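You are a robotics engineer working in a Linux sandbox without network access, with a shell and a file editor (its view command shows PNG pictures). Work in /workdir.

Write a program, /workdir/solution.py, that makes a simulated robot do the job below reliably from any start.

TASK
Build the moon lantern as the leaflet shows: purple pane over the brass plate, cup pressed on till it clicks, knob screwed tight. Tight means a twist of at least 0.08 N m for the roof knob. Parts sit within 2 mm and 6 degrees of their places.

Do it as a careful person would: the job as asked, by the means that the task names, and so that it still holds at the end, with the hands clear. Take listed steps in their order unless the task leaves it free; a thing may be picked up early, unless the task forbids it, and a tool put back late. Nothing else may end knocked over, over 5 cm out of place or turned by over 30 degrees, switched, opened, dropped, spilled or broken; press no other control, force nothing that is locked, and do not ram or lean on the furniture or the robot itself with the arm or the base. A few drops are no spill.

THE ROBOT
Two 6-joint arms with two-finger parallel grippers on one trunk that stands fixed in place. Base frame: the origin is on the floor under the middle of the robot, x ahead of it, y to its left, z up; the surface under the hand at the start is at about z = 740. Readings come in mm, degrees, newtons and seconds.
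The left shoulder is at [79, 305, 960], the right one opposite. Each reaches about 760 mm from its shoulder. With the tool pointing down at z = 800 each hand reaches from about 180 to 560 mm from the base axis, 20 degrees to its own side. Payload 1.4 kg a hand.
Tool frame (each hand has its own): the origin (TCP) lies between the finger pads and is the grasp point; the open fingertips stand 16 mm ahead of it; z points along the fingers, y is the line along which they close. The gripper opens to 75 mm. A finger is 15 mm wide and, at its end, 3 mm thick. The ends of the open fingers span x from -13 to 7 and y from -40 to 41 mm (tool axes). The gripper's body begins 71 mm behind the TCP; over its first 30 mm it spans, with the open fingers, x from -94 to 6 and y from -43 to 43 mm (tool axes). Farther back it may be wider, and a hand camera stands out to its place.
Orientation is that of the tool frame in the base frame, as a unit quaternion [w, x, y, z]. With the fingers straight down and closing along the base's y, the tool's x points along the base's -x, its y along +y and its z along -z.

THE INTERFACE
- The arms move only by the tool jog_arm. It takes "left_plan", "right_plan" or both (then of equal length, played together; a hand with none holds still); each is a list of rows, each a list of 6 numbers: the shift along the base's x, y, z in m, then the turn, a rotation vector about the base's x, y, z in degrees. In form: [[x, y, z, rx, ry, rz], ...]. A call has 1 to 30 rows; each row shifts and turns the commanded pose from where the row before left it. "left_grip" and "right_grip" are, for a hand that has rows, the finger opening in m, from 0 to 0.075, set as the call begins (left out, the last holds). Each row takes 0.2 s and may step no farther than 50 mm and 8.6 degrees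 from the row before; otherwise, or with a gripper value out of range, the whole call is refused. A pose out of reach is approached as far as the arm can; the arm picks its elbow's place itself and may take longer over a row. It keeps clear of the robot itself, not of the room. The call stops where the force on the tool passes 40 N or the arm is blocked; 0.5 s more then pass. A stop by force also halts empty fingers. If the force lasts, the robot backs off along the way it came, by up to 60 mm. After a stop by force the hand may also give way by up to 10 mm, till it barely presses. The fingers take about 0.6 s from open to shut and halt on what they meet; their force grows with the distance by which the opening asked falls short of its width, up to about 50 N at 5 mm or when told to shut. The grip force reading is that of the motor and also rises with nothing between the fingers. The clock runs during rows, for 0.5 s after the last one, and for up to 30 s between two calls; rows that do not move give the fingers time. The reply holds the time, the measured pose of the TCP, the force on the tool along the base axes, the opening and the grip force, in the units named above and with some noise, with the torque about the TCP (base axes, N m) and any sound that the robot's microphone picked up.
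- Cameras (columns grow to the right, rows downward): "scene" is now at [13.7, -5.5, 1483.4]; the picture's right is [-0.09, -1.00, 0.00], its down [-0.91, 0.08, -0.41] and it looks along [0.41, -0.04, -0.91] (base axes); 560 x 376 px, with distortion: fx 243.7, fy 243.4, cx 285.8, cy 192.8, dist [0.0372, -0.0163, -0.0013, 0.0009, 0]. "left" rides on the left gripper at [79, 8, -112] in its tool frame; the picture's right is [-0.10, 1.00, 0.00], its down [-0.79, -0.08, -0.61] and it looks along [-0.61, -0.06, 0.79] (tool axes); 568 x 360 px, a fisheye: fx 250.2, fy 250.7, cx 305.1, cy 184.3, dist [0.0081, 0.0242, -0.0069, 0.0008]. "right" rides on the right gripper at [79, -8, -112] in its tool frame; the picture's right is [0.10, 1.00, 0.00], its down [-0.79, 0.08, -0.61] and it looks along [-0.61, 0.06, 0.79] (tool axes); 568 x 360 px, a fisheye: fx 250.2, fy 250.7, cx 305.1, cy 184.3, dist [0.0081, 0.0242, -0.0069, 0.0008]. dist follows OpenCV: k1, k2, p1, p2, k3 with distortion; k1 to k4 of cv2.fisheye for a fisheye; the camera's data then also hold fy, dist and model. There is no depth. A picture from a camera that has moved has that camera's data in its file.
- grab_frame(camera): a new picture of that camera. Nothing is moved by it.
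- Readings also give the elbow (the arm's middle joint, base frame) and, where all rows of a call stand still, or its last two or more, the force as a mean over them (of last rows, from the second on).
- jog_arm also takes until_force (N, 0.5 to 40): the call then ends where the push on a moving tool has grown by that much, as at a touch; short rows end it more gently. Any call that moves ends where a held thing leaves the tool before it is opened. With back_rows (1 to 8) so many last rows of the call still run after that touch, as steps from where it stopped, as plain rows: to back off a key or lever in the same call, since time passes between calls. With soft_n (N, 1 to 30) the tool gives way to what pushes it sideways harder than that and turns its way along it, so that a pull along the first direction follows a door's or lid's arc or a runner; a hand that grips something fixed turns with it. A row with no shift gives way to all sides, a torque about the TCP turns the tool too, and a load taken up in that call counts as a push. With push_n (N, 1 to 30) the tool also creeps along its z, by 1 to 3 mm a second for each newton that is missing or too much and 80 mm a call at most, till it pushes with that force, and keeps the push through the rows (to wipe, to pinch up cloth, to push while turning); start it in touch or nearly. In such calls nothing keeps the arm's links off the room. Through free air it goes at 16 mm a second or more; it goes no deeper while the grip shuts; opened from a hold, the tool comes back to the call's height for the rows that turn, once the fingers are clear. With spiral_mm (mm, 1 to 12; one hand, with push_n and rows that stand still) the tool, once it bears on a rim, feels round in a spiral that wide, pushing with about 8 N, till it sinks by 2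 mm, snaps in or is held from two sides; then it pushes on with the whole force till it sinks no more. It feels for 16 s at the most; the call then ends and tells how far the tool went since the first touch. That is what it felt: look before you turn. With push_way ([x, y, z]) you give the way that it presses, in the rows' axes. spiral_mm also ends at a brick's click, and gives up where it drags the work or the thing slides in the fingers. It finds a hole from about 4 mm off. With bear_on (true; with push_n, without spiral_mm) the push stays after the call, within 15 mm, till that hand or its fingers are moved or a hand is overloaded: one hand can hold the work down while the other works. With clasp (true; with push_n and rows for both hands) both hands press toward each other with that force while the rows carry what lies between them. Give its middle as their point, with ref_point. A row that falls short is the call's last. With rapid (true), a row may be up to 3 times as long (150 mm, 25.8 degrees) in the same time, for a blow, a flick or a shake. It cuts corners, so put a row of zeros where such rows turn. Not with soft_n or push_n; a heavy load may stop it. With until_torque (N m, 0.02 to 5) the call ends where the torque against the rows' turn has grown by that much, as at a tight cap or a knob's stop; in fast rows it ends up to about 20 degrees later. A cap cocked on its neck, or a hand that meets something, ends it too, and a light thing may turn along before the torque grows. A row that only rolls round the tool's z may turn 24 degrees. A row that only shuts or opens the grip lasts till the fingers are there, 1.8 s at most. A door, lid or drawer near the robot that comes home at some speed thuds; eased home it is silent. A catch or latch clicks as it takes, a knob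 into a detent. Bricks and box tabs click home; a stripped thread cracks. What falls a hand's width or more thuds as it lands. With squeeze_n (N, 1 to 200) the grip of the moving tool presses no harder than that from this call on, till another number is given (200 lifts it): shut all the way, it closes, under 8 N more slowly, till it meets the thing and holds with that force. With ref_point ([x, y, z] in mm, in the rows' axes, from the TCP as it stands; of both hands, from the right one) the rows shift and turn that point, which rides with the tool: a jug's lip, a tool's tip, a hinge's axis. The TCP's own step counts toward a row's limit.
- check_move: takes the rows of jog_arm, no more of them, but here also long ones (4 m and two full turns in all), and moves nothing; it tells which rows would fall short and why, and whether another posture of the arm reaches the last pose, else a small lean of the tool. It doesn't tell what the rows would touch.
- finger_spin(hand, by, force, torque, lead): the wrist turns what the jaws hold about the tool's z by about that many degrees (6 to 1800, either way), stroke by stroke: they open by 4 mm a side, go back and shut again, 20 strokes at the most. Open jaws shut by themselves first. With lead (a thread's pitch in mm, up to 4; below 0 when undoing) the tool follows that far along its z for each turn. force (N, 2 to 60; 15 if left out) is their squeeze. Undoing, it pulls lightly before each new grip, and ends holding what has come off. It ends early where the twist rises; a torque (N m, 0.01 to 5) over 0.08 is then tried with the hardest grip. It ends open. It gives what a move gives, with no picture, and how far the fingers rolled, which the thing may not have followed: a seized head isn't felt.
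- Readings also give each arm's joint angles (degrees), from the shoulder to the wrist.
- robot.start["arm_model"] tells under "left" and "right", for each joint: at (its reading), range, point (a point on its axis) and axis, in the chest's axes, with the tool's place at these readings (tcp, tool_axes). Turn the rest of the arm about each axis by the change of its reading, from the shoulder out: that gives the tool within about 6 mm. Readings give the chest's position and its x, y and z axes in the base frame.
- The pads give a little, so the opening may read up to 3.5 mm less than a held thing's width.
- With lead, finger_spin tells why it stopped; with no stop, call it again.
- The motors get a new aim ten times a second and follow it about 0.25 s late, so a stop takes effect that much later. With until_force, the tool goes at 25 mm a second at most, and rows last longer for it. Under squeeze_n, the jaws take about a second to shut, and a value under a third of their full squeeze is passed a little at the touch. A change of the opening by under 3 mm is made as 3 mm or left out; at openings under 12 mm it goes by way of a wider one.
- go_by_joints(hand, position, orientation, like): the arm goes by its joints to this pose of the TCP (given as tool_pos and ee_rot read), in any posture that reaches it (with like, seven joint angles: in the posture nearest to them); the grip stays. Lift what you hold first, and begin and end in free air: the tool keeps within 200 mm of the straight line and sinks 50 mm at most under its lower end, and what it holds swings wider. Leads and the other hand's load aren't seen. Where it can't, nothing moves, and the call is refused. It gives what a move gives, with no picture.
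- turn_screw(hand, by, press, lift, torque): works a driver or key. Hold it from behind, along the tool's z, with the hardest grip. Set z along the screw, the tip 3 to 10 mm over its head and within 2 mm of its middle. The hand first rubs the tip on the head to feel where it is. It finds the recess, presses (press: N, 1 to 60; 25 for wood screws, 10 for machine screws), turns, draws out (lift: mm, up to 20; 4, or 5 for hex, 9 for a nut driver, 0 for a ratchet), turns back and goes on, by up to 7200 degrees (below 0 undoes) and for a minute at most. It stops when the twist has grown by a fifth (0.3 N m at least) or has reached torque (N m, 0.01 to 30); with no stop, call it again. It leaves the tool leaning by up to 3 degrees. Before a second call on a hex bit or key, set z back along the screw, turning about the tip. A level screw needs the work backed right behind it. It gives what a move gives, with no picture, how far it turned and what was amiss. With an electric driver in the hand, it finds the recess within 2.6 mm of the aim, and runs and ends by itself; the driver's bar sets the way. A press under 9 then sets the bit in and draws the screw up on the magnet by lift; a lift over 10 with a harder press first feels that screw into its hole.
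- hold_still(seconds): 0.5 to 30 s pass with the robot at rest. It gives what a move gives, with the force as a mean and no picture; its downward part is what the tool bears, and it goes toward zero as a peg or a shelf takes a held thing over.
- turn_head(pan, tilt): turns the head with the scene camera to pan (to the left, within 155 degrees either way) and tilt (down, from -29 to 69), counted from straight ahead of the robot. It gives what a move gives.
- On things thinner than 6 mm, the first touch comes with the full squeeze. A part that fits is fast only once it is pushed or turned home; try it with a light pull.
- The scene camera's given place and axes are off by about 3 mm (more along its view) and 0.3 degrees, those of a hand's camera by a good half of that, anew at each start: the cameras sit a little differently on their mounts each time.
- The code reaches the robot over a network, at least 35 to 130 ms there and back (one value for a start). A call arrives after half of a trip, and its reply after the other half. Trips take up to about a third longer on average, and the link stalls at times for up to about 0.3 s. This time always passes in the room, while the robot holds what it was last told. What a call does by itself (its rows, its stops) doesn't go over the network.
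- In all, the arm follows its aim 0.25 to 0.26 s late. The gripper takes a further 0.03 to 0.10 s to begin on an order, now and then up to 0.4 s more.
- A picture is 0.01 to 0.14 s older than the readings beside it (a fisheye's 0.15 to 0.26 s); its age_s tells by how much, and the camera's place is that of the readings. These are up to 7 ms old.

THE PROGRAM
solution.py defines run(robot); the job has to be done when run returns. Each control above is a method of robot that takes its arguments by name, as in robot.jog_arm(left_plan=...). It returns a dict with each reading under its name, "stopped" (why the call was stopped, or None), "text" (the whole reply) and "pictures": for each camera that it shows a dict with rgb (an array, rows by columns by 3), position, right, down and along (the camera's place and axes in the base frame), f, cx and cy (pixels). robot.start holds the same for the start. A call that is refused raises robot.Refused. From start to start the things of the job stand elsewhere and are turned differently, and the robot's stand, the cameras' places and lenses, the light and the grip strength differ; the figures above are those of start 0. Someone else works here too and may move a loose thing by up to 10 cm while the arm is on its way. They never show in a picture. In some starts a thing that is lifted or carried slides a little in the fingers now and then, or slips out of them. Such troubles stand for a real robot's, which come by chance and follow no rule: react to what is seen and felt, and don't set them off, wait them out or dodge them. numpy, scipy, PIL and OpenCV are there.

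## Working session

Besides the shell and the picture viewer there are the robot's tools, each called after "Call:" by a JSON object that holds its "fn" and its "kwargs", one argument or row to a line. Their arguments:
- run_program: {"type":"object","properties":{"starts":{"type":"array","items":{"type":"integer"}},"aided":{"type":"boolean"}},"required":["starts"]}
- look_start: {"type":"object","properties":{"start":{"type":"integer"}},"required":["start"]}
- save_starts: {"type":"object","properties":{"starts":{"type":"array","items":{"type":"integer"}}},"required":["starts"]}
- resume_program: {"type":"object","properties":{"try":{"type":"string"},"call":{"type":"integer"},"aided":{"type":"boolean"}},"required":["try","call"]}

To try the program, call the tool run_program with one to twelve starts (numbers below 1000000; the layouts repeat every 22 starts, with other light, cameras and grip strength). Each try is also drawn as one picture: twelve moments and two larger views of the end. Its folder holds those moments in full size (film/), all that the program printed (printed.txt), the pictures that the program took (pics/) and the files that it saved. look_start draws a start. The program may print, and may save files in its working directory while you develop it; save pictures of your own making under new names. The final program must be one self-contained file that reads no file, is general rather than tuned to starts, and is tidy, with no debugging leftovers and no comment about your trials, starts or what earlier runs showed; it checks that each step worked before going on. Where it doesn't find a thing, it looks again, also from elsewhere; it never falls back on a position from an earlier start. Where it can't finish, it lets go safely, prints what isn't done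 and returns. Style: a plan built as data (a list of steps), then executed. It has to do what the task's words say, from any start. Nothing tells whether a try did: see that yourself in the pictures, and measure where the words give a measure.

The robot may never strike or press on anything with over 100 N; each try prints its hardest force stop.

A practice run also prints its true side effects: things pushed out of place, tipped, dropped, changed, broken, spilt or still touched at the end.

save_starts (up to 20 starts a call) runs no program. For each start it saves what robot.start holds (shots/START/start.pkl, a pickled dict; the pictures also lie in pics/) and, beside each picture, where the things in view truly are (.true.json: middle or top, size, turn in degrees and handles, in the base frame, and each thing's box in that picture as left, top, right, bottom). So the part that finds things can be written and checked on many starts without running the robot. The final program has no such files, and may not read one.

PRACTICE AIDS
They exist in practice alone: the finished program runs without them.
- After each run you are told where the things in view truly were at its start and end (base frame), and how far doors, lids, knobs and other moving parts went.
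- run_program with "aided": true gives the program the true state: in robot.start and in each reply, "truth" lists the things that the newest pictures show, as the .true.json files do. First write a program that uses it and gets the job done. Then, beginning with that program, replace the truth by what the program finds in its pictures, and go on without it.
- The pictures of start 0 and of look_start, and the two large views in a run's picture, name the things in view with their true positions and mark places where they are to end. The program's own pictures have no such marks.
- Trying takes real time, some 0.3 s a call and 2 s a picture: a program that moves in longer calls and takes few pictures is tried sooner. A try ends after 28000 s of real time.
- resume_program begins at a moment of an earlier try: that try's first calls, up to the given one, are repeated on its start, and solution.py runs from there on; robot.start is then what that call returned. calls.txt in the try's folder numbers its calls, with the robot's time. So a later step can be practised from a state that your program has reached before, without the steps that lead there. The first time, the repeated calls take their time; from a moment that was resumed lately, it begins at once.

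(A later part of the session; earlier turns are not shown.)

```bash
cd /workdir && wc -l src/*.py && cat src/j_build.py
```

```text
   213 src/a_geom.py
    78 src/b_kin.py
   179 src/c_parts.py
   160 src/d_picture.py
   512 src/e_belief.py
   111 src/f_arm.py
   401 src/g_plan.py
    91 src/h_eyes.py
   387 src/i_skills.py
   383 src/j_build.py
  2515 total


# ---------------------------------------------------------------- the job

HEAD_VIEWS = ((0, 62), (25, 52), (-25, 52))
FIRST_VIEWS = [(hand, tool) for hand, side in zip(HANDS, (1, -1))
               for tool in (WAITING[hand], shift(360, side * 110, 960) @ turn(z=-side * 25) @ turn(y=168))]
SEARCH_POINTS = np.array([[x, y, TABLE + 70] for x in (290, 520) for y in (0, 220, -220, 440, -440)])
ANYWHERE = np.ones(GRID[0].shape, bool)
PLAIN_LEAD = 0.25  # a pose whose matches add up to this much more than any unlike one's is the true one


class Builder(Hands):
    """The steps of the job. Each one can be begun again after a trouble."""

    def __init__(self, robot):
        super().__init__(robot)
        self.homes, self.turned = {}, 0.0
        self.surveyed, self.chosen_site, self.chosen_seat, self.resisted = False, None, None, False

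    # ---- what has been achieved

    def has_survey(self, _):
        return self.surveyed

    def knows(self, name):
        return name in self.belief.local

    def is_seated(self, name):
        return self.knows(name) and self.belief.parent.get(name) == SEATS[name][0] and name not in self.askew

    def has_posts(self, count):
        return sum(map(self.is_seated, POSTS)) >= count

    def is_sited(self, name):
        return self.has_posts(1) or (self.chosen_site is not None and self.knows(name) and name not in self.belief.holder
                                     and norm((self.belief.pose(name) - self.chosen_site)[:2, 3]) < 30)

    def is_tight(self, name):
        return self.resisted and self.is_seated(name)

    def is_clear(self, _):
        return not self.belief.holder and all(map(self.parked, HANDS))

    # ---- finding

    def head_views(self):
        """Names the head's camera again and again, each time turned to another part of the table."""
        for hand in HANDS:
            self.park(hand)
        for pan, tilt in HEAD_VIEWS:
            self.robot.turn_head(pan=pan, tilt=tilt)
            yield "scene"

    def hand_views(self, points):
        """Names one hand after another, each brought to where it looks at one of the points."""
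        for point in points:
            for hand, tool in islice(viewpoints(self.belief, point, self.belief.holder), 1):
                self.travel(hand, tool, want=40)
                yield hand

    def locate(self, name):
        """Finds a thing anew: anywhere on the table, or, if it has slipped out, perhaps about its place in the lantern."""
        belief, (parent, offsets) = self.belief, SEATS.get(name, (None, None))
        last = [belief.middle(name) + 70 * UP] if self.knows(name) else []

        def shown_by(camera):
            return self.eyes.discover(self.eyes.look(camera, skip=belief.family(name)), name, ANYWHERE)

        if any(map(shown_by, self.head_views())):
            note("LOCATED", name, belief.middle(name))  #D
            return
        if name in self.taken_from and not last and self.knows(parent) and self.has_landed(name, parent, offsets[0]):
            note("LOCATED in place", name, belief.middle(name))  #D
            self.askew.add(name)
        elif not any(map(shown_by, self.hand_views([*last, *SEARCH_POINTS]))):
            raise Trouble(f"the {name} is nowhere to be seen")

    def inspect(self, name):
        """Finds from close by how a thing lies. One view can mislead, so all its poses are tried in several."""
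        belief, totals, views = self.belief, 0, 0
        places = [shift(z=TABLE) @ turn(z=yaw) @ rest for rest, yaws, _ in RESTS[name] for yaw in yaws]
        for hand in self.views_of(name, 6):
            sight = self.eyes.look(hand, 420, belief.family(name))
            if self.eyes.discover(sight, name, around(belief.middle(name), 60)):
                matches, places = sight.try_poses(name, places, 4 if views else 12)
                totals, views = totals + matches, views + 1
                best = places[totals.argmax()]
                belief.put(name, best, spread(3, 3, 0, 0, 0, 4))
                sight.fit([name], guessed=True)
                note("inspected", name, belief.pose(name)[:3, 2], round(totals.max() - totals[places[:, :3, 2] @ best[:3, 2] < 0.85].max(), 2), truths(self.arms[hand].reply, belief.pose(name), 30))  #D
                if totals.max() > totals[places[:, :3, 2] @ best[:3, 2] < 0.85].max() + PLAIN_LEAD:
                    break
        if not views:
            raise Trouble(f"the {name} is not where it was")

    def has_landed(self, name, parent, offset):
        """Looks whether a thing that has slipped out sits in this place."""
        self.belief.join(name, parent, offset, PLAY[kind(name, parent)])
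        if not any((self.eyes.look(hand, 420, doubted=[name]).agreement(name) or 0) > 0.6 for hand in self.views_of(name, 2)):
            self.belief.forget(name)
        return self.knows(name)

    def survey(self, _):
        """Finds all things from the head, and then learns the arms' errors from how the hands' cameras see them."""
        belief, eyes = self.belief, self.eyes

        def discover_all(sight):
            for name in RESTS:
                if name not in belief.local:
                    eyes.discover(sight, name, ANYWHERE)

        for camera in self.head_views():
            sight = eyes.look(camera)
            if eyes.table is None:
                eyes.map_table(sight)
            discover_all(sight)
            if all(name in belief.local for name in RESTS):
                break
        for hand, tool in FIRST_VIEWS:
            self.travel(hand, tool, want=40)
            discover_all(eyes.look(hand))
        self.surveyed = True

    # ---- making things reachable

    def relay(self, name, site, keep_out, beat=np.inf):
        """Puts a loose part down where it is easier to take to the lantern, unless that costs more than beat."""
        belief = self.belief
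        places, crowding = resting_places(belief, name, self.eyes.table, keep_out)
        home = [seat_costs(belief, name, hand, places_of(name, site)).min(0) for hand in HANDS]
        transfer = best_transfer(belief, name, places, onward_costs(belief, name, places, crowding, home))
        note("RELAY", name, transfer.cost, transfer.hand, transfer.hand and places[transfer.goal][:3, 3], "beat", beat)  #D
        if transfer.cost + 1 >= beat:
            return False
        self.pick(name, transfer.hand, transfer.grasp)
        self.put_down(name, places[transfer.goal])
        return True

    def clear(self, name, place, site):
        """Sets aside the loose parts that are in the way of a thing's new place, or of the lantern that will stand there."""
        belief, body = self.belief, (place, LANTERN if name == "base" else shape_of(name))
        for other in SEATS:
            if other in RESTS and other not in belief.parent:
                gap = least_under(distance_map([body]), belief.pose(other)[None], other)[0]
                shut_in = gap < 90 and name == "base" and other != "candle" and min(
                    pick_costs(belief, other, hand, skip=belief.family(name), extra=[body]).min() for hand in HANDS) > LOOSE
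                if gap < 15 or shut_in:
                    if other == "knob":
                        self.inspect(other)
                    if not self.relay(other, site, [body, (site, LANTERN)]) and gap < 8:
                        raise Trouble(f"the {other} cannot be set aside")

    def nudge(self, name):
        """Slides a rack a little, if that brings a thing within reach."""
        belief = self.belief
        racks = [belief.parent[name]] if name in belief.parent else [rack for rack in FIXTURES if belief.children(rack)]
        options = [(*best_nudge(belief, name, rack, self.homes.get(rack, belief.pose(rack)), self.eyes.table), rack) for rack in racks]
        for place, gain, rack in sorted(options, key=lambda option: -option[1])[:1]:
            note("NUDGE", rack, gain, untwist(inv(belief.pose(rack)) @ place) * [1, 1, 1, 57, 57, 57])  #D
            if gain > 1:
                self.clear(rack, place, belief.pose("base"))
                self.homes.setdefault(rack, belief.pose(rack))
                self.slide(rack, place)
                return True
        return False

    def site(self, name):
        """Carries the base, by its cup, to where both arms can work on it."""
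        belief = self.belief
        sites, costs = lantern_sites(belief, self.eyes.table, [part for part in SEATS if not self.is_seated(part)])
        k = costs.argmin()
        note("SITE", costs[0], costs[k], sites[k][:3, 3], yaw_of(sites[k]))  #D
        self.clear(name, sites[k], sites[k])
        if k:
            near = np.flatnonzero((norm(sites[:, :2, 3] - sites[k][:2, 3], axis=1) < 1) & (costs < costs[k] + 1))
            transfer = best_transfer(belief, name, sites[near], costs[near])
            if not transfer.hand:
                raise Trouble("the base cannot be carried")
            self.pick(name, transfer.hand, transfer.grasp)
            self.put_down(name, sites[near[transfer.goal]])
        self.chosen_site = sites[k]

    def put_back(self, name):
        """Frees a hand: a loose part is put on free table, any other where it was taken from."""
        if name not in RESTS:
            self.insert(name, *self.taken_from[name])
        elif name == "base" or not self.relay(name, self.belief.pose("base"), [(self.belief.pose("base"), LANTERN)]):
            self.put_down(name, self.taken_from[name])

    # ---- building

    def seats_for(self, name):
        """A part's free places. A post is given the socket that leaves good ones for the others."""
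        belief, offsets = self.belief, SEATS[name][1]
        if name in belief.holder:
            return self.chosen_seat[None]
        if name not in POSTS:
            return offsets[free_seats(belief, name)]
        posts = [name] + [post for post in POSTS if post != name and belief.parent.get(post) == "post rack"]
        return offsets[linear_sum_assignment(fitting_costs(belief, posts, belief.pose("base")[None])[:, 0])[1][:1]]

    def fetch(self, name):
        """Chooses one of a part's places and takes the part up in a grasp that suits it."""
        belief = self.belief
        for _ in range(5):
            if name == "knob" and name not in belief.parent:
                self.inspect(name)
            offsets, base = self.seats_for(name), belief.pose("base")
            transfer = best_transfer(belief, name, belief.pose(SEATS[name][0]) @ offsets)
            note("PLAN", name, transfer.cost, transfer.hand, transfer.hand and 180 - tilt_of(transfer.grasp))  #D
            if name in belief.holder and not transfer.hand:
                self.put_back(name)
                continue
            if belief.parent.get(name) in FIXTURES:
                mates = belief.children(belief.parent[name])
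                dear = transfer.cost > 10 or building_costs(belief, mates, base[None])[0] > 9 + 1.5 * len(mates)
                if dear and self.nudge(name):
                    continue
            elif name in RESTS and transfer.cost > LOOSE:
                if self.relay(name, base, [(base, LANTERN)], transfer.cost) or not transfer.hand and self.nudge(name):
                    continue
            if transfer.hand:
                self.chosen_seat = offsets[transfer.goal]
                return self.pick(name, transfer.hand, transfer.grasp)
            break
        raise Trouble(f"the {name} is out of reach")

    def mount(self, name):
        if not self.knows(name) and not self.has_landed(name, *self.taken_from[name]):
            raise Trouble(f"the {name} is lost")
        self.fetch(name)
        self.insert(name, SEATS[name][0], self.chosen_seat)

    def raise_post(self, _):
        """Of the posts that are left, sets the one whose socket the others would hem in most."""
        belief, sockets = self.belief, places_of(POSTS[0], self.belief.pose("base"))

        def urgency(post):
            if not self.knows(post) or belief.parent.get(post) != "post rack":
                return np.inf
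            goals = belief.pose("base") @ self.seats_for(post)
            others = [(socket, SHAPES["post"]) for socket in sockets if norm(socket - goals[0]) > 10]
            return min(best_transfer(belief, post, goals, extra=others).cost, 100) - min(best_transfer(belief, post, goals).cost, 50)

        self.mount(max((post for post in POSTS if not self.is_seated(post)), key=urgency))

    def tighten(self, name):
        """Turns the knob down in long strokes, then in short ones until the whole lantern turns along.

        That takes several times the twist that is asked for. If the fingers slip first, the twist itself has to be high."""
        belief = self.belief
        _, hand, arc, _ = best_arc(belief, shift(*belief.pose(name)[:3, 3]))
        if not hand:
            raise Trouble("the knob is out of reach")
        note("ARC", hand, len(arc))  #D
        self.reach(name, hand, inv(belief.pose(name)) @ shift(*belief.pose(name)[:3, 3]) @ arc[0])
        at, followed, torque, left = 0, 0.0, 0.0, 360 * THREAD / PITCH - self.turned
        last = min(left, 0) - 240
        while followed < 6 and left > last:
            count = int(np.clip(left / 10, 3, len(arc) - 1))
            first = min(at, len(arc) - 1 - count)
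            tools = shift(*belief.pose(name)[:3, 3]) @ arc
            if first < at:
                self.arms[hand].follow(belief.solve(hand, tools[first:at][::-1])[0], pace=0.9)
            if norm((belief.tool(hand) - tools[first])[:3, 3]) > 3.5:
                self.come_in(hand, self.posture(hand, tools[first]), tools[first][:3, 3], -UP, 10)
            options = {"pace": 0.6, "until_torque": 0.2} if count > 5 else {"pace": 0.2}
            along, torque = self.stroke(name, hand, tools[first:first + count + 1], **options)
            at = int(norm((tools - belief.tool(hand))[:, :3, :3], axis=(1, 2)).argmin())
            self.turned += 10 * max(at - first, 1)
            left = 360 * THREAD / PITCH - self.turned
            followed += along * (left < 360 and along > 1.5)
            belief.join(name, "roof", shift(z=CHIMNEY + PITCH * max(left, 0) / 360), PLAY[name])
        note("TIGHT", followed, left)  #D
        self.resisted = followed >= 6 or torque > 0.25
        self.draw_back(name, hand)
        self.confirm(name, hand)

    def finish(self, _):
        for hand in HANDS:
            self.park(hand)

    # ---- after a trouble

    def back_off(self, hand):
        """Gets a hand clear of what it was working on, as far as it can go straight back."""
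        arm, name, tool = self.arms[hand], self.held(hand), self.belief.tool(hand)
        if name and not self.holds(name, hand):
            self.belief.forget(name)
        if not self.held(hand) and arm.reply[hand + "_gripper_force"] > 3:
            arm.grip(min(arm.width + 16, 75))
        for share in (1, 0.6, 0.3) * (not self.parked(hand)):
            with suppress(Trouble):
                return self.glide(hand, shift(z=25 * share) @ tool if self.held(hand) else tool @ shift(z=-45 * share), free=False)

    def recover(self):
        """Gets the hands clear, finds again whatever is not seen where it was, and puts down what may rest on the table."""
        belief = self.belief
        for hand in HANDS:
            self.back_off(hand)
        camera = next(self.head_views())
        roots = [name for name in RESTS if name in belief.local and name not in ("leaflet", *belief.parent, *belief.holder)]
        for name in roots:
            belief.loosen(name, spread(2, 2, 0, 0, 0, 1))
        sight = self.eyes.look(camera)
        note("RECOVER", {n: round(float(sight.agreement(n) or -1), 2) for n in roots}, self.suspect)  #D
        for name in roots:
            if (sight.agreement(name) or name != self.suspect) < 0.55:
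                self.locate(name)
        self.suspect = None
        for name in map(self.held, HANDS):
            if name in RESTS:
                self.put_back(name)

    def lay_down(self, name):
        """Lowers a thing beside the work until it bears on something, and lets go of it."""
        belief, hand = self.belief, self.belief.holder[name]
        self.park(hand)
        height = apply(belief.pose(name), SKINS[name])[:, 2].min() - TABLE
        with suppress(Trouble):
            self.arms[hand].follow(self.line(hand, shift(z=-height) @ belief.tool(hand)), False, pace=0.2, until_force=8)
        self.open_from(name, hand)
        belief.forget(name)
        self.back_off(hand)

    def give_up(self):
        """Sets down what the hands hold, one way or another, and takes them away."""
        for hand in HANDS:
            for free in (self.put_back, self.lay_down):
                with suppress(Exception):
                    self.back_off(hand)
                    if self.held(hand):
                        free(self.held(hand))
            with suppress(Exception):
                self.park(hand)


Step = namedtuple("Step", "words action done subject")
PLAN = [
    Step("look over the table", Builder.survey, Builder.has_survey, None),
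    *[Step(f"find the {name}", Builder.locate, Builder.knows, name) for name in RESTS if name != "leaflet"],
    Step("press the cup on", Builder.mount, Builder.is_seated, "cup"),
    Step("bring the base within reach", Builder.site, Builder.is_sited, "base"),
    Step("set the candle in", Builder.mount, Builder.is_seated, "candle"),
    *[Step(f"raise post {count} of 4", Builder.raise_post, Builder.has_posts, count) for count in (1, 2, 3, 4)],
    *[Step(f"slide the {name} pane in", Builder.mount, Builder.is_seated, name) for name in ("purple", "orange", "yellow", "teal")],
    *[Step(f"put the {name} on", Builder.mount, Builder.is_seated, name) for name in ("crown", "roof", "knob")],
    Step("screw the knob tight", Builder.tighten, Builder.is_tight, "knob"),
    Step("take the hands away", Builder.finish, Builder.is_clear, None),
]
ATTEMPTS = 9  # for each step, counting the recoveries


def carry_out(builder, plan):
    """Always works on the first step that is not done. Gives the steps that are left when one will not succeed."""
    attempts, troubled = Counter(), False
    while True:
        undone = [step for step in plan if not step.done(builder, step.subject)]
        if not undone or attempts[undone[0]] == ATTEMPTS:
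            return undone
        step = undone[0]
        attempts[step] += 1
        try:
            if troubled:
                builder.recover()
            else:
                step.action(builder, step.subject)
            troubled = False
            mark(step.words)  #D
        except Exception as trouble:  # whatever it was, the hands have to get clear before anything else is done
            import traceback; isinstance(trouble, Trouble) or note("TROUBLE Traceback", traceback.format_exc())  #D
            note("TROUBLE", trouble, truths(builder.arms["left"].reply, np.eye(4), 0))  #D
            print(f"Trying to {step.words}: {trouble}.")
            troubled = True


def run(robot):
    builder = Builder(robot)
    undone = carry_out(builder, PLAN)
    if undone:
        builder.give_up()
    print("Not done: " + "; ".join(step.words for step in undone) + "." if undone else "The lantern is built.")
```

```bash
cd /workdir && cat src/i_skills.py
```

```text
# ---------------------------------------------------------------- handling things

PARKED = {hand: shift(130, side * 560, 1000) @ turn(z=side * 70) @ turn(y=170) for hand, side in zip(HANDS, (1, -1))}
WAITING = {hand: shift(330, side * 380, 970) @ turn(z=side * 15) @ turn(y=175) for hand, side in zip(HANDS, (1, -1))}
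SWAYS = np.radians([[a, b, c] for a in (-1.5, 0, 1.5) for b in (-2.5, -1.2, 0, 1.2, 2.5) for c in (-2, -1, 0, 1, 2)])
HOVER = 5.0
# Where to aim in turn when a part does not go in: along the camera's view, where it errs most, and across it.
PROBES = np.array([(0, 0), (0, 0), (1.5, 0), (-1.5, 0), (0, 1.2), (0, -1.2), (3, 0), (-3, 0),
                   (1.5, 1.2), (-1.5, -1.2), (-1.5, 1.2), (1.5, -1.2), (4.5, 0), (-4.5, 0)])


class Hands:
    """Moves, picks and puts, with a look before and after each."""

    def __init__(self, robot):
        self.robot, self.arms = robot, {hand: Arm(robot, hand) for hand in HANDS}
        self.belief = Belief(self.arms)
        self.eyes = Eyes(robot, self.belief)
        self.taken_from, self.askew, self.suspect = {}, set(), None
        for arm in self.arms.values():
            arm.belief = self.belief

    def held(self, hand):
        return next((self.belief.root(name) for name, holder in self.belief.holder.items() if holder == hand), None)

    def posture(self, hand, tool):
        posture, room = self.belief.solve(hand, tool)
        if room < 0:
            raise Trouble(f"the {hand} hand cannot reach {tool[:3, 3].round()}")
        return posture

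    def parked(self, hand):
        return norm((self.belief.tool(hand) - (WAITING if self.held(hand) else PARKED)[hand])[:3, 3]) < 60

    def park(self, hand):
        """An empty hand waits beside the table, a loaded one over it."""
        if not self.parked(hand):
            self.travel(hand, (WAITING if self.held(hand) else PARKED)[hand], alone=False)

    def travel(self, hand, tool, grip=None, alone=True, want=22.0):
        """Goes round whatever is in the way, after the other arm has made room."""
        belief, name = self.belief, self.held(hand)
        if alone:
            self.park(HANDS[hand == "left"])
        load = apply(inv(belief.tool(hand)) @ belief.pose(name), skin_of(belief, name)) if name else None
        room = Room(belief, hand, max(self.arms[hand].width, grip or 0), load, belief.family(name) if name else ())
        way, miss = room.path(belief.posture(hand), self.posture(hand, tool), want)
        note("travel", hand, tool[:3, 3].round(), len(way), round(miss, 1))  #D
        if miss > want / 2:
            raise Trouble(f"the {hand} hand has no free way to {tool[:3, 3].round()}")
        self.arms[hand].follow(way, pace=0.7 if name else 0.9, grip=grip)
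        if name:
            self.carried(name)

    def carried(self, name):
        """A thing may slide in the fingers on its way, or out of them."""
        if not self.holds(name, self.belief.holder[name]):
            raise Trouble(f"the {name} has slipped out")
        self.belief.loosen(name, spread(0.15, 0, 0.15, 0.05, 0.3, 0.05))

    def line(self, hand, tool, step=35.0):
        """Postures along the straight way to a tool pose."""
        now = self.belief.tool(hand)
        way, turning = tool[:3, 3] - now[:3, 3], rotvec(tool[:3, :3] @ now[:3, :3].T)
        shares = np.linspace(0, 1, 2 + int(np.hypot(norm(way), 120 * norm(turning)) / step))[1:]
        return [self.posture(hand, pose(rot(k * turning) @ now[:3, :3], now[:3, 3] + k * way)) for k in shares]

    def glide(self, hand, tool, pace=0.25, free=True):
        self.arms[hand].follow(self.line(hand, tool), free, pace=pace)

    def come_in(self, hand, goal, point, way, run=14.0):
        """Comes to a posture along a way, after a run-up that lets every joint arrive sliding, from a known side."""
        arm = self.arms[hand]
        tool, outward = self.belief.links(hand, goal)[2], unit((point - arm.chain.origin) * [1, 1, 0])
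        turns = SWAYS @ np.array([outward, np.cross(UP, outward), UP])
        steps = np.linalg.solve(arm.chain.jacobian(goal), np.c_[run * way + np.cross(turns, tool[:3, 3] - point), turns].T).T
        strokes = np.where([0, 1, 0, 0, 0, 0], steps, np.abs(steps)) / STROKE
        step = steps[(strokes.clip(-1, 1).sum(1) - 8 * norm(turns, axis=1) - 3 * np.abs(steps).max(1)).argmax()]
        arm.follow([goal - step * min(1, 0.12 / np.abs(step).max()), goal], pace=0.14)

    def look(self, hand, *names):
        """A close look. The named things have to be where they are thought to be."""
        sight = self.eyes.look(hand, 420, doubted=[name for name in names if name in self.belief.parent])
        for name in names:
            if (sight.agreement(name) or 1) < SEEN:
                self.suspect = self.belief.root(name)
                raise Trouble(f"the {name} is not where it was")

    def leeway(self, hand, tool, back):
        """How far, up to back, the arm can draw straight back from a tool pose."""
        backs = np.linspace(0, back, 12)
        able = self.belief.solve(hand, np.array([tool @ shift(z=-by) for by in backs[1:]]))[1] > 1
        return backs[np.cumprod(able).sum()]

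    def reach(self, name, hand, grasp):
        """Brings the open fingers round a thing."""
        belief, grip = self.belief, GRIPS[kind(name)]

        def at(back):
            return belief.pose(name) @ grasp @ shift(z=-self.leeway(hand, belief.pose(name) @ grasp, back))

        def off(back):
            return (inv(at(back)) @ belief.tool(hand))[:3, 3]

        back = backing(skin_of(belief, name), grasp)
        self.travel(hand, at(back + STAND_OFF), grip=grip.width + 2 * grip.gap)
        self.look(hand, name)
        note("pick", name, off(back + STAND_OFF))  #D
        if norm(off(back)[:2]) > 4:
            self.glide(hand, at(back - 4))
            self.look(hand, name)
        self.glide(hand, at(12))
        self.look(hand, name)
        strays = 0
        for tolerance in (2.2, 2.2, 2.5, 3.5, 6):
            self.come_in(hand, self.posture(hand, at(0)), at(0)[:3, 3], at(0)[:3, 2], 12)
            note("  at", off(0))  #D
            strays += norm(off(0)) > 11
            if norm(off(0)) < tolerance:
                return self.look(hand, name)
            if strays > 1:
                break
        raise Trouble(f"the {hand} arm is held up on its way to the {name}")

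    def holds(self, name, hand):
        """Whether the fingers stand as far apart as the thing is wide."""
        return -3 < self.arms[hand].width + 1 - GRIPS[kind(name)].width < (11 if name == "knob" else 3)

    def close_on(self, name, hand):
        self.arms[hand].grip(0, squeeze_n=200)
        note("  width", self.arms[hand].width)  #D
        if not self.holds(name, hand):
            raise Trouble(f"the fingers missed the {name}")

    def open_from(self, name, hand):
        arm = self.arms[hand]
        arm.press(0, self.belief.tool(hand)[:3, 3], 2)
        arm.grip(max(arm.width + 1, GRIPS[kind(name)].width) + 12)

    def draw_back(self, name, hand):
        tool = self.belief.tool(hand)
        back = backing(skin_of(self.belief, name), inv(self.belief.pose(name)) @ tool)
        self.glide(hand, tool @ shift(z=-self.leeway(hand, tool, back)))

    def pick(self, name, hand, grasp):
        belief = self.belief
        if name in belief.holder:
            return
        self.reach(name, hand, grasp)
        self.close_on(name, hand)
        loose = name not in belief.parent
        self.taken_from[name] = belief.pose(name) if loose else (belief.parent[name], belief.seat[name][0])
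        belief.take(name, hand, grasp)
        self.glide(hand, shift(z=GRIPS[kind(name)].lift) @ belief.tool(hand))
        self.carried(name)
        if name in POSTS:  # it is long and near the camera, so a new picture tells its distance better than the old ones
            belief.loosen(name, spread(1.5, 0, 1.5, 0, 0.75, 0))
        self.look(hand, name)
        if loose and (belief.tool(hand) - belief.pose(name) @ grasp)[2, 3] > 8:
            self.put_down(name, self.taken_from[name])
            raise Trouble(f"the {name} has slid too far in the fingers to be carried")

    def slide(self, rack, place):
        """Draws a rack over the table by a part that stands in it."""
        belief = self.belief
        _, hand, grasp, name = best_handle(belief, rack, place)
        if not hand:
            raise Trouble(f"the {rack} cannot be moved")
        self.reach(name, hand, grasp)
        self.close_on(name, hand)
        before = inv(belief.tool(hand)) @ belief.pose(rack)
        self.arms[hand].drag(self.line(hand, shift(z=-2) @ place @ inv(before), 8))
        self.open_from(name, hand)
        after = belief.tool(hand) @ before @ belief.seat[name][0]
        belief.put(rack, shift(*after[:2, 3], TABLE) @ turn(z=yaw_of(after)) @ shift(z=belief.seat[name][0][2, 3])
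                   @ inv(belief.seat[name][0]), spread(4, 4, 0, 0, 0, 3))
        self.look(hand)
        self.draw_back(name, hand)
        belief.loosen(rack, spread(3, 3, 0, 0, 0, 1))  # the arm was bent by the drag when it last saw it
        self.look(hand, rack)
        note("  slid", untwist(inv(place) @ belief.pose(rack)) * [1, 1, 1, 57, 57, 57])  #D

    def tool_for(self, name, place):
        """The tool pose that brings a held thing into a place."""
        return place @ inv(self.belief.pose(name)) @ self.belief.tool(self.belief.holder[name])

    def crossing(self, hand, place, fit, mouth):
        """How far off the tips of a held thing would meet the mouth's level if only the shoulder moved; their heights."""
        points, axes, _ = self.belief.links(hand, self.belief.posture(hand))
        way = np.cross(axes[1], mouth[:3, 3] - points[1]) @ mouth[:3, :3]
        tips = apply(inv(mouth) @ place, fit.tips)
        return (tips - tips[:, 2:] * way / way[2])[:, :2] - fit.targets, tips[:, 2]

    def poised(self, hand, fit, mouth):
        """The pose just over a mouth from which the shoulder alone brings each tip into its place."""
        place = mouth @ fit.over(HOVER)
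        off = self.crossing(hand, place, fit, mouth)[0]
        if fit.tilt:
            place = mouth @ turn(z=-np.degrees(np.diff(off[:, 1])[0] / np.diff(fit.targets[:, 0])[0])) @ inv(mouth) @ place
        return mouth @ shift(*-self.crossing(hand, place, fit, mouth)[0].mean(0)) @ inv(mouth) @ place

    def line_up(self, name, parent, fit, mouth, tries=12):
        """Brings a held thing over the mouth of its place, again and again until it is seen to be true to it."""
        belief, hand = self.belief, self.belief.holder[name]

        def true(attempt):
            off, heights = self.crossing(hand, belief.pose(name), fit, mouth())
            note("    line", off, heights)  #D
            return norm(off / fit.within, axis=1).max() < 1 + attempt / tries and heights.min() > 0.5

        for attempt in range(tries):
            place = self.poised(hand, fit, mouth())
            self.come_in(hand, self.posture(hand, self.tool_for(name, place)), mouth()[:3, 3], -UP)
            if true(attempt) or attempt == 0:
                self.look(hand, belief.root(parent))
                if true(attempt):
                    return

    def dip(self, name, fit, mouth):
        """Lowers a lined-up thing, tip after tip. Tells whether all went in: one that is caught stalls or strays."""
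        belief, hand = self.belief, self.belief.holder[name]
        arm, reach = self.arms[hand], norm((mouth[:3, 3] - self.arms[hand].chain.origin)[:2])
        for tip in ([np.min, np.max] if fit.tilt else [np.max]):
            off, heights = start, _ = self.crossing(hand, belief.pose(name), fit, mouth)
            levels = [tip(heights)]
            while levels[-1] > -fit.depth:
                stalled = len(levels) > 5 or len(levels) > 2 and levels[-2] - levels[-1] < 0.5
                if stalled or levels[-1] > -1 and norm(off - start, axis=1).max() > 2.2:
                    return levels[-1] < -1 and not fit.tilt  # a push may yet take it down the chamfer
                arm.sink((np.clip(levels[-1], 0, 12) + 3) / reach)
                off, heights = self.crossing(hand, belief.pose(name), fit, mouth)
                levels.append(tip(heights))
                note("     dip", off, heights)  #D
        return True

    def push_home(self, name, fit, place):
        """Takes a thing that has entered its place all the way down. Tells whether it got there."""
        belief, hand = self.belief, self.belief.holder[name]
        arm = self.arms[hand]

        def height():
            return (inv(place) @ belief.pose(name))[2, 3]

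        for level in (fit.entry - 12, fit.entry - 24, fit.entry / 2, fit.entry / 4, 3) if fit.entry > 20 else ():
            self.glide(hand, self.tool_for(name, shift(z=level) @ place), free=False, pace=0.15)
            note("   down", untwist(inv(place) @ belief.pose(name)) * [1, 1, 1, 57, 57, 57], truths(arm.reply, place))  #D
            if height() > level + 6:
                return False
        for count, force in enumerate(fit.forces + fit.forces[-1:], 1):
            before, clicked = height(), "snap" in arm.press(force, place[:3, 3])["text"]
            note("   press", force, untwist(inv(place) @ belief.pose(name)) * [1, 1, 1, 57, 57, 57], truths(arm.reply, place))  #D
            if name == "cup" and clicked:
                return True
            sunk = before - height()
            if name != "cup" and height() < 0.7 and sunk < 1.5 or count == len(fit.forces) and sunk < 4:
                break
        if name != "cup" and height() < -6:  # it sits higher in the fingers than it seemed to
            belief.lower(name, height())
            return False
        aside = norm((inv(place) @ belief.pose(name))[:2, 3])
        return name != "cup" and height() < min(0.45 * fit.entry, 3 + fit.entry / 20) and sunk < 4 and aside < 8

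    def jolted(self, name, parent):
        """After a touch the arm, the held thing and the work may all have given way a little."""
        self.belief.arm_touched(self.belief.holder[name])
        self.belief.loosen(name, spread(0.1, 0, 0.1, 0.05, 0.15, 0.05))
        self.belief.loosen(self.belief.root(parent), spread(0.8, 0.8, 0, 0, 0, 0.5))

    def side_look(self, name):
        """A camera is least sure along its own view, so the free hand looks at a held thing from another side."""
        belief, hand = self.belief, self.belief.holder[name]
        helper = HANDS[hand == "left"]
        for _, tool in islice(viewpoints(belief, belief.pose(name)[:3, 3], [name], busy=hand), 0 if self.held(helper) else 2):
            with suppress(Trouble):
                self.travel(helper, tool, alone=False, want=40)
                belief.loosen(name, spread(2, 0, 2, 0, 2, 0))
                was = untwist(inv(belief.pose("base")) @ belief.pose(name) @ shift(z=-12))  #D
                self.eyes.look(helper, 420)
                note("   SIDE", (untwist(inv(belief.pose("base")) @ belief.pose(name) @ shift(z=-12)) - was) * [1, 1, 1, 57, 57, 57])  #D
        self.park(helper)

    def insert(self, name, parent, offset):
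        """Carries a held thing to its place in another one and sets it in."""
        belief, hand = self.belief, self.belief.holder[name]
        arm, aside = self.arms[hand], np.zeros(2)

        def place():
            return belief.pose(parent) @ offset

        def mouth():
            return place() @ shift(*aside, fit.entry + fit.tips[0, 2])

        def hover():
            return self.tool_for(name, mouth() @ fit.over(HOVER + 14))

        fit = FITS[kind(name, parent)].towards(apply(inv(place()), arm.chain.origin))
        self.travel(hand, hover())
        self.look(hand, name, belief.root(parent))
        view = unit((belief.tool(hand)[:3, 0] @ place()[:3, :3])[:2])
        for count, (along, across) in enumerate(PROBES):
            if name in POSTS and count == 2:
                self.side_look(name)
            aside = fit.within * (along * view + across * view[::-1] * [-1, 1])
            self.line_up(name, parent, fit, mouth)
            if self.dip(name, fit, mouth()) and self.push_home(name, fit, place()):
                self.let_go(name, parent, offset)
                note("   after", truths(arm.reply, place()))  #D
                return
            note("   BLOCKED", along, across, truths(arm.reply, place(), 25))  #D
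            self.glide(hand, hover(), free=False)
            self.jolted(name, parent)
        raise Trouble(f"the {name} does not go in")

    def put_down(self, name, place):
        """Carries a held thing to a place on the table."""
        belief, hand = self.belief, self.belief.holder[name]
        arm, middle = self.arms[hand], apply(place, shape_of(name).middle)

        def height():
            return apply(belief.pose(name), SKINS[name])[:, 2].min() - TABLE

        self.travel(hand, self.tool_for(name, shift(z=18) @ place))
        self.look(hand, name)
        self.come_in(hand, self.posture(hand, self.tool_for(name, shift(z=4) @ place)), middle, -UP)
        for _ in range(4):
            before = height()
            arm.sink((max(before, 0) + 3) / norm((middle - arm.chain.origin)[:2]))
            note("   sink", before, height())  #D
            if height() < 2.5 and before - height() < 1:
                break
        middle_now = apply(belief.pose(name), shape_of(name).middle)
        self.let_go(name, offset=shift(*(middle_now - middle)[:2]) @ place)

    def let_go(self, name, parent=None, offset=None):
        belief, hand = self.belief, self.belief.holder[name]
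        self.open_from(name, hand)
        if parent:
            belief.join(name, parent, offset, PLAY[kind(name, parent)])
            belief.loosen(belief.root(name), spread(1.5, 1.5, 0, 0, 0, 1))
        else:
            belief.set_down(name, offset)
        self.draw_back(name, hand)
        self.confirm(name, hand)
        error = untwist(inv(belief.pose(parent) @ offset) @ belief.pose(name)) if parent else np.zeros(6)
        note("   error", error * [1, 1, 1, 57, 57, 57])  #D
        if norm(error[:3]) > 3 or np.degrees(norm(error[3:])) > 6:
            self.askew.add(name)
            raise Trouble(f"the {name} sits askew")
        self.askew.discard(name)

    def views_of(self, name, count):
        """Names one hand after another, each brought to where it has a new close view of a thing."""
        for hand, tool in islice(viewpoints(self.belief, self.belief.middle(name), self.belief.family(name)), count):
            self.travel(hand, tool)
            yield hand

    def confirm(self, name, hand):
        """Looks whether a thing has stayed where it was let go, if need be from elsewhere too."""
        misses = 0
        for camera in chain([hand], self.views_of(name, 2)):
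            agreement = self.eyes.look(camera, 420, doubted=[name] * (name in self.belief.parent)).agreement(name)
            note("   confirm", name, agreement)  #D
            if (agreement or 0) > (SEEN if misses else SURE):
                return
            misses += agreement is not None
        if misses > 1:
            self.belief.forget(name)
            raise Trouble(f"the {name} has not stayed in its place")

    def stroke(self, name, hand, arc, **options):
        """Takes a new grip on the knob and turns it through a run of grasps.

        Tells how far the lantern turned along, and the twist at the end."""
        belief, arm = self.belief, self.arms[hand]
        yaw = yaw_of(belief.pose("roof"))
        self.close_on(name, hand)
        with suppress(Trouble):
            arm.follow(belief.solve(hand, shift(z=-1) @ arc[1:])[0], False, **options)
        torque = arm.reply[hand + "_ft_torque"][2]
        reply = arm.reply  #D
        self.open_from(name, hand)
        belief.loosen("base", spread(1.5, 1.5, 0, 0, 0, 8))
        self.look(hand, name)
        note("  stroke", len(arc), torque, wrap(yaw - yaw_of(belief.pose("roof"))), (reply["stopped"] or "-")[:4], (inv(belief.pose("roof")) @ belief.pose(name))[2, 3] - CHIMNEY, truths(reply, belief.pose(name), 20))  #D
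        return wrap(yaw - yaw_of(belief.pose("roof"))), torque
```

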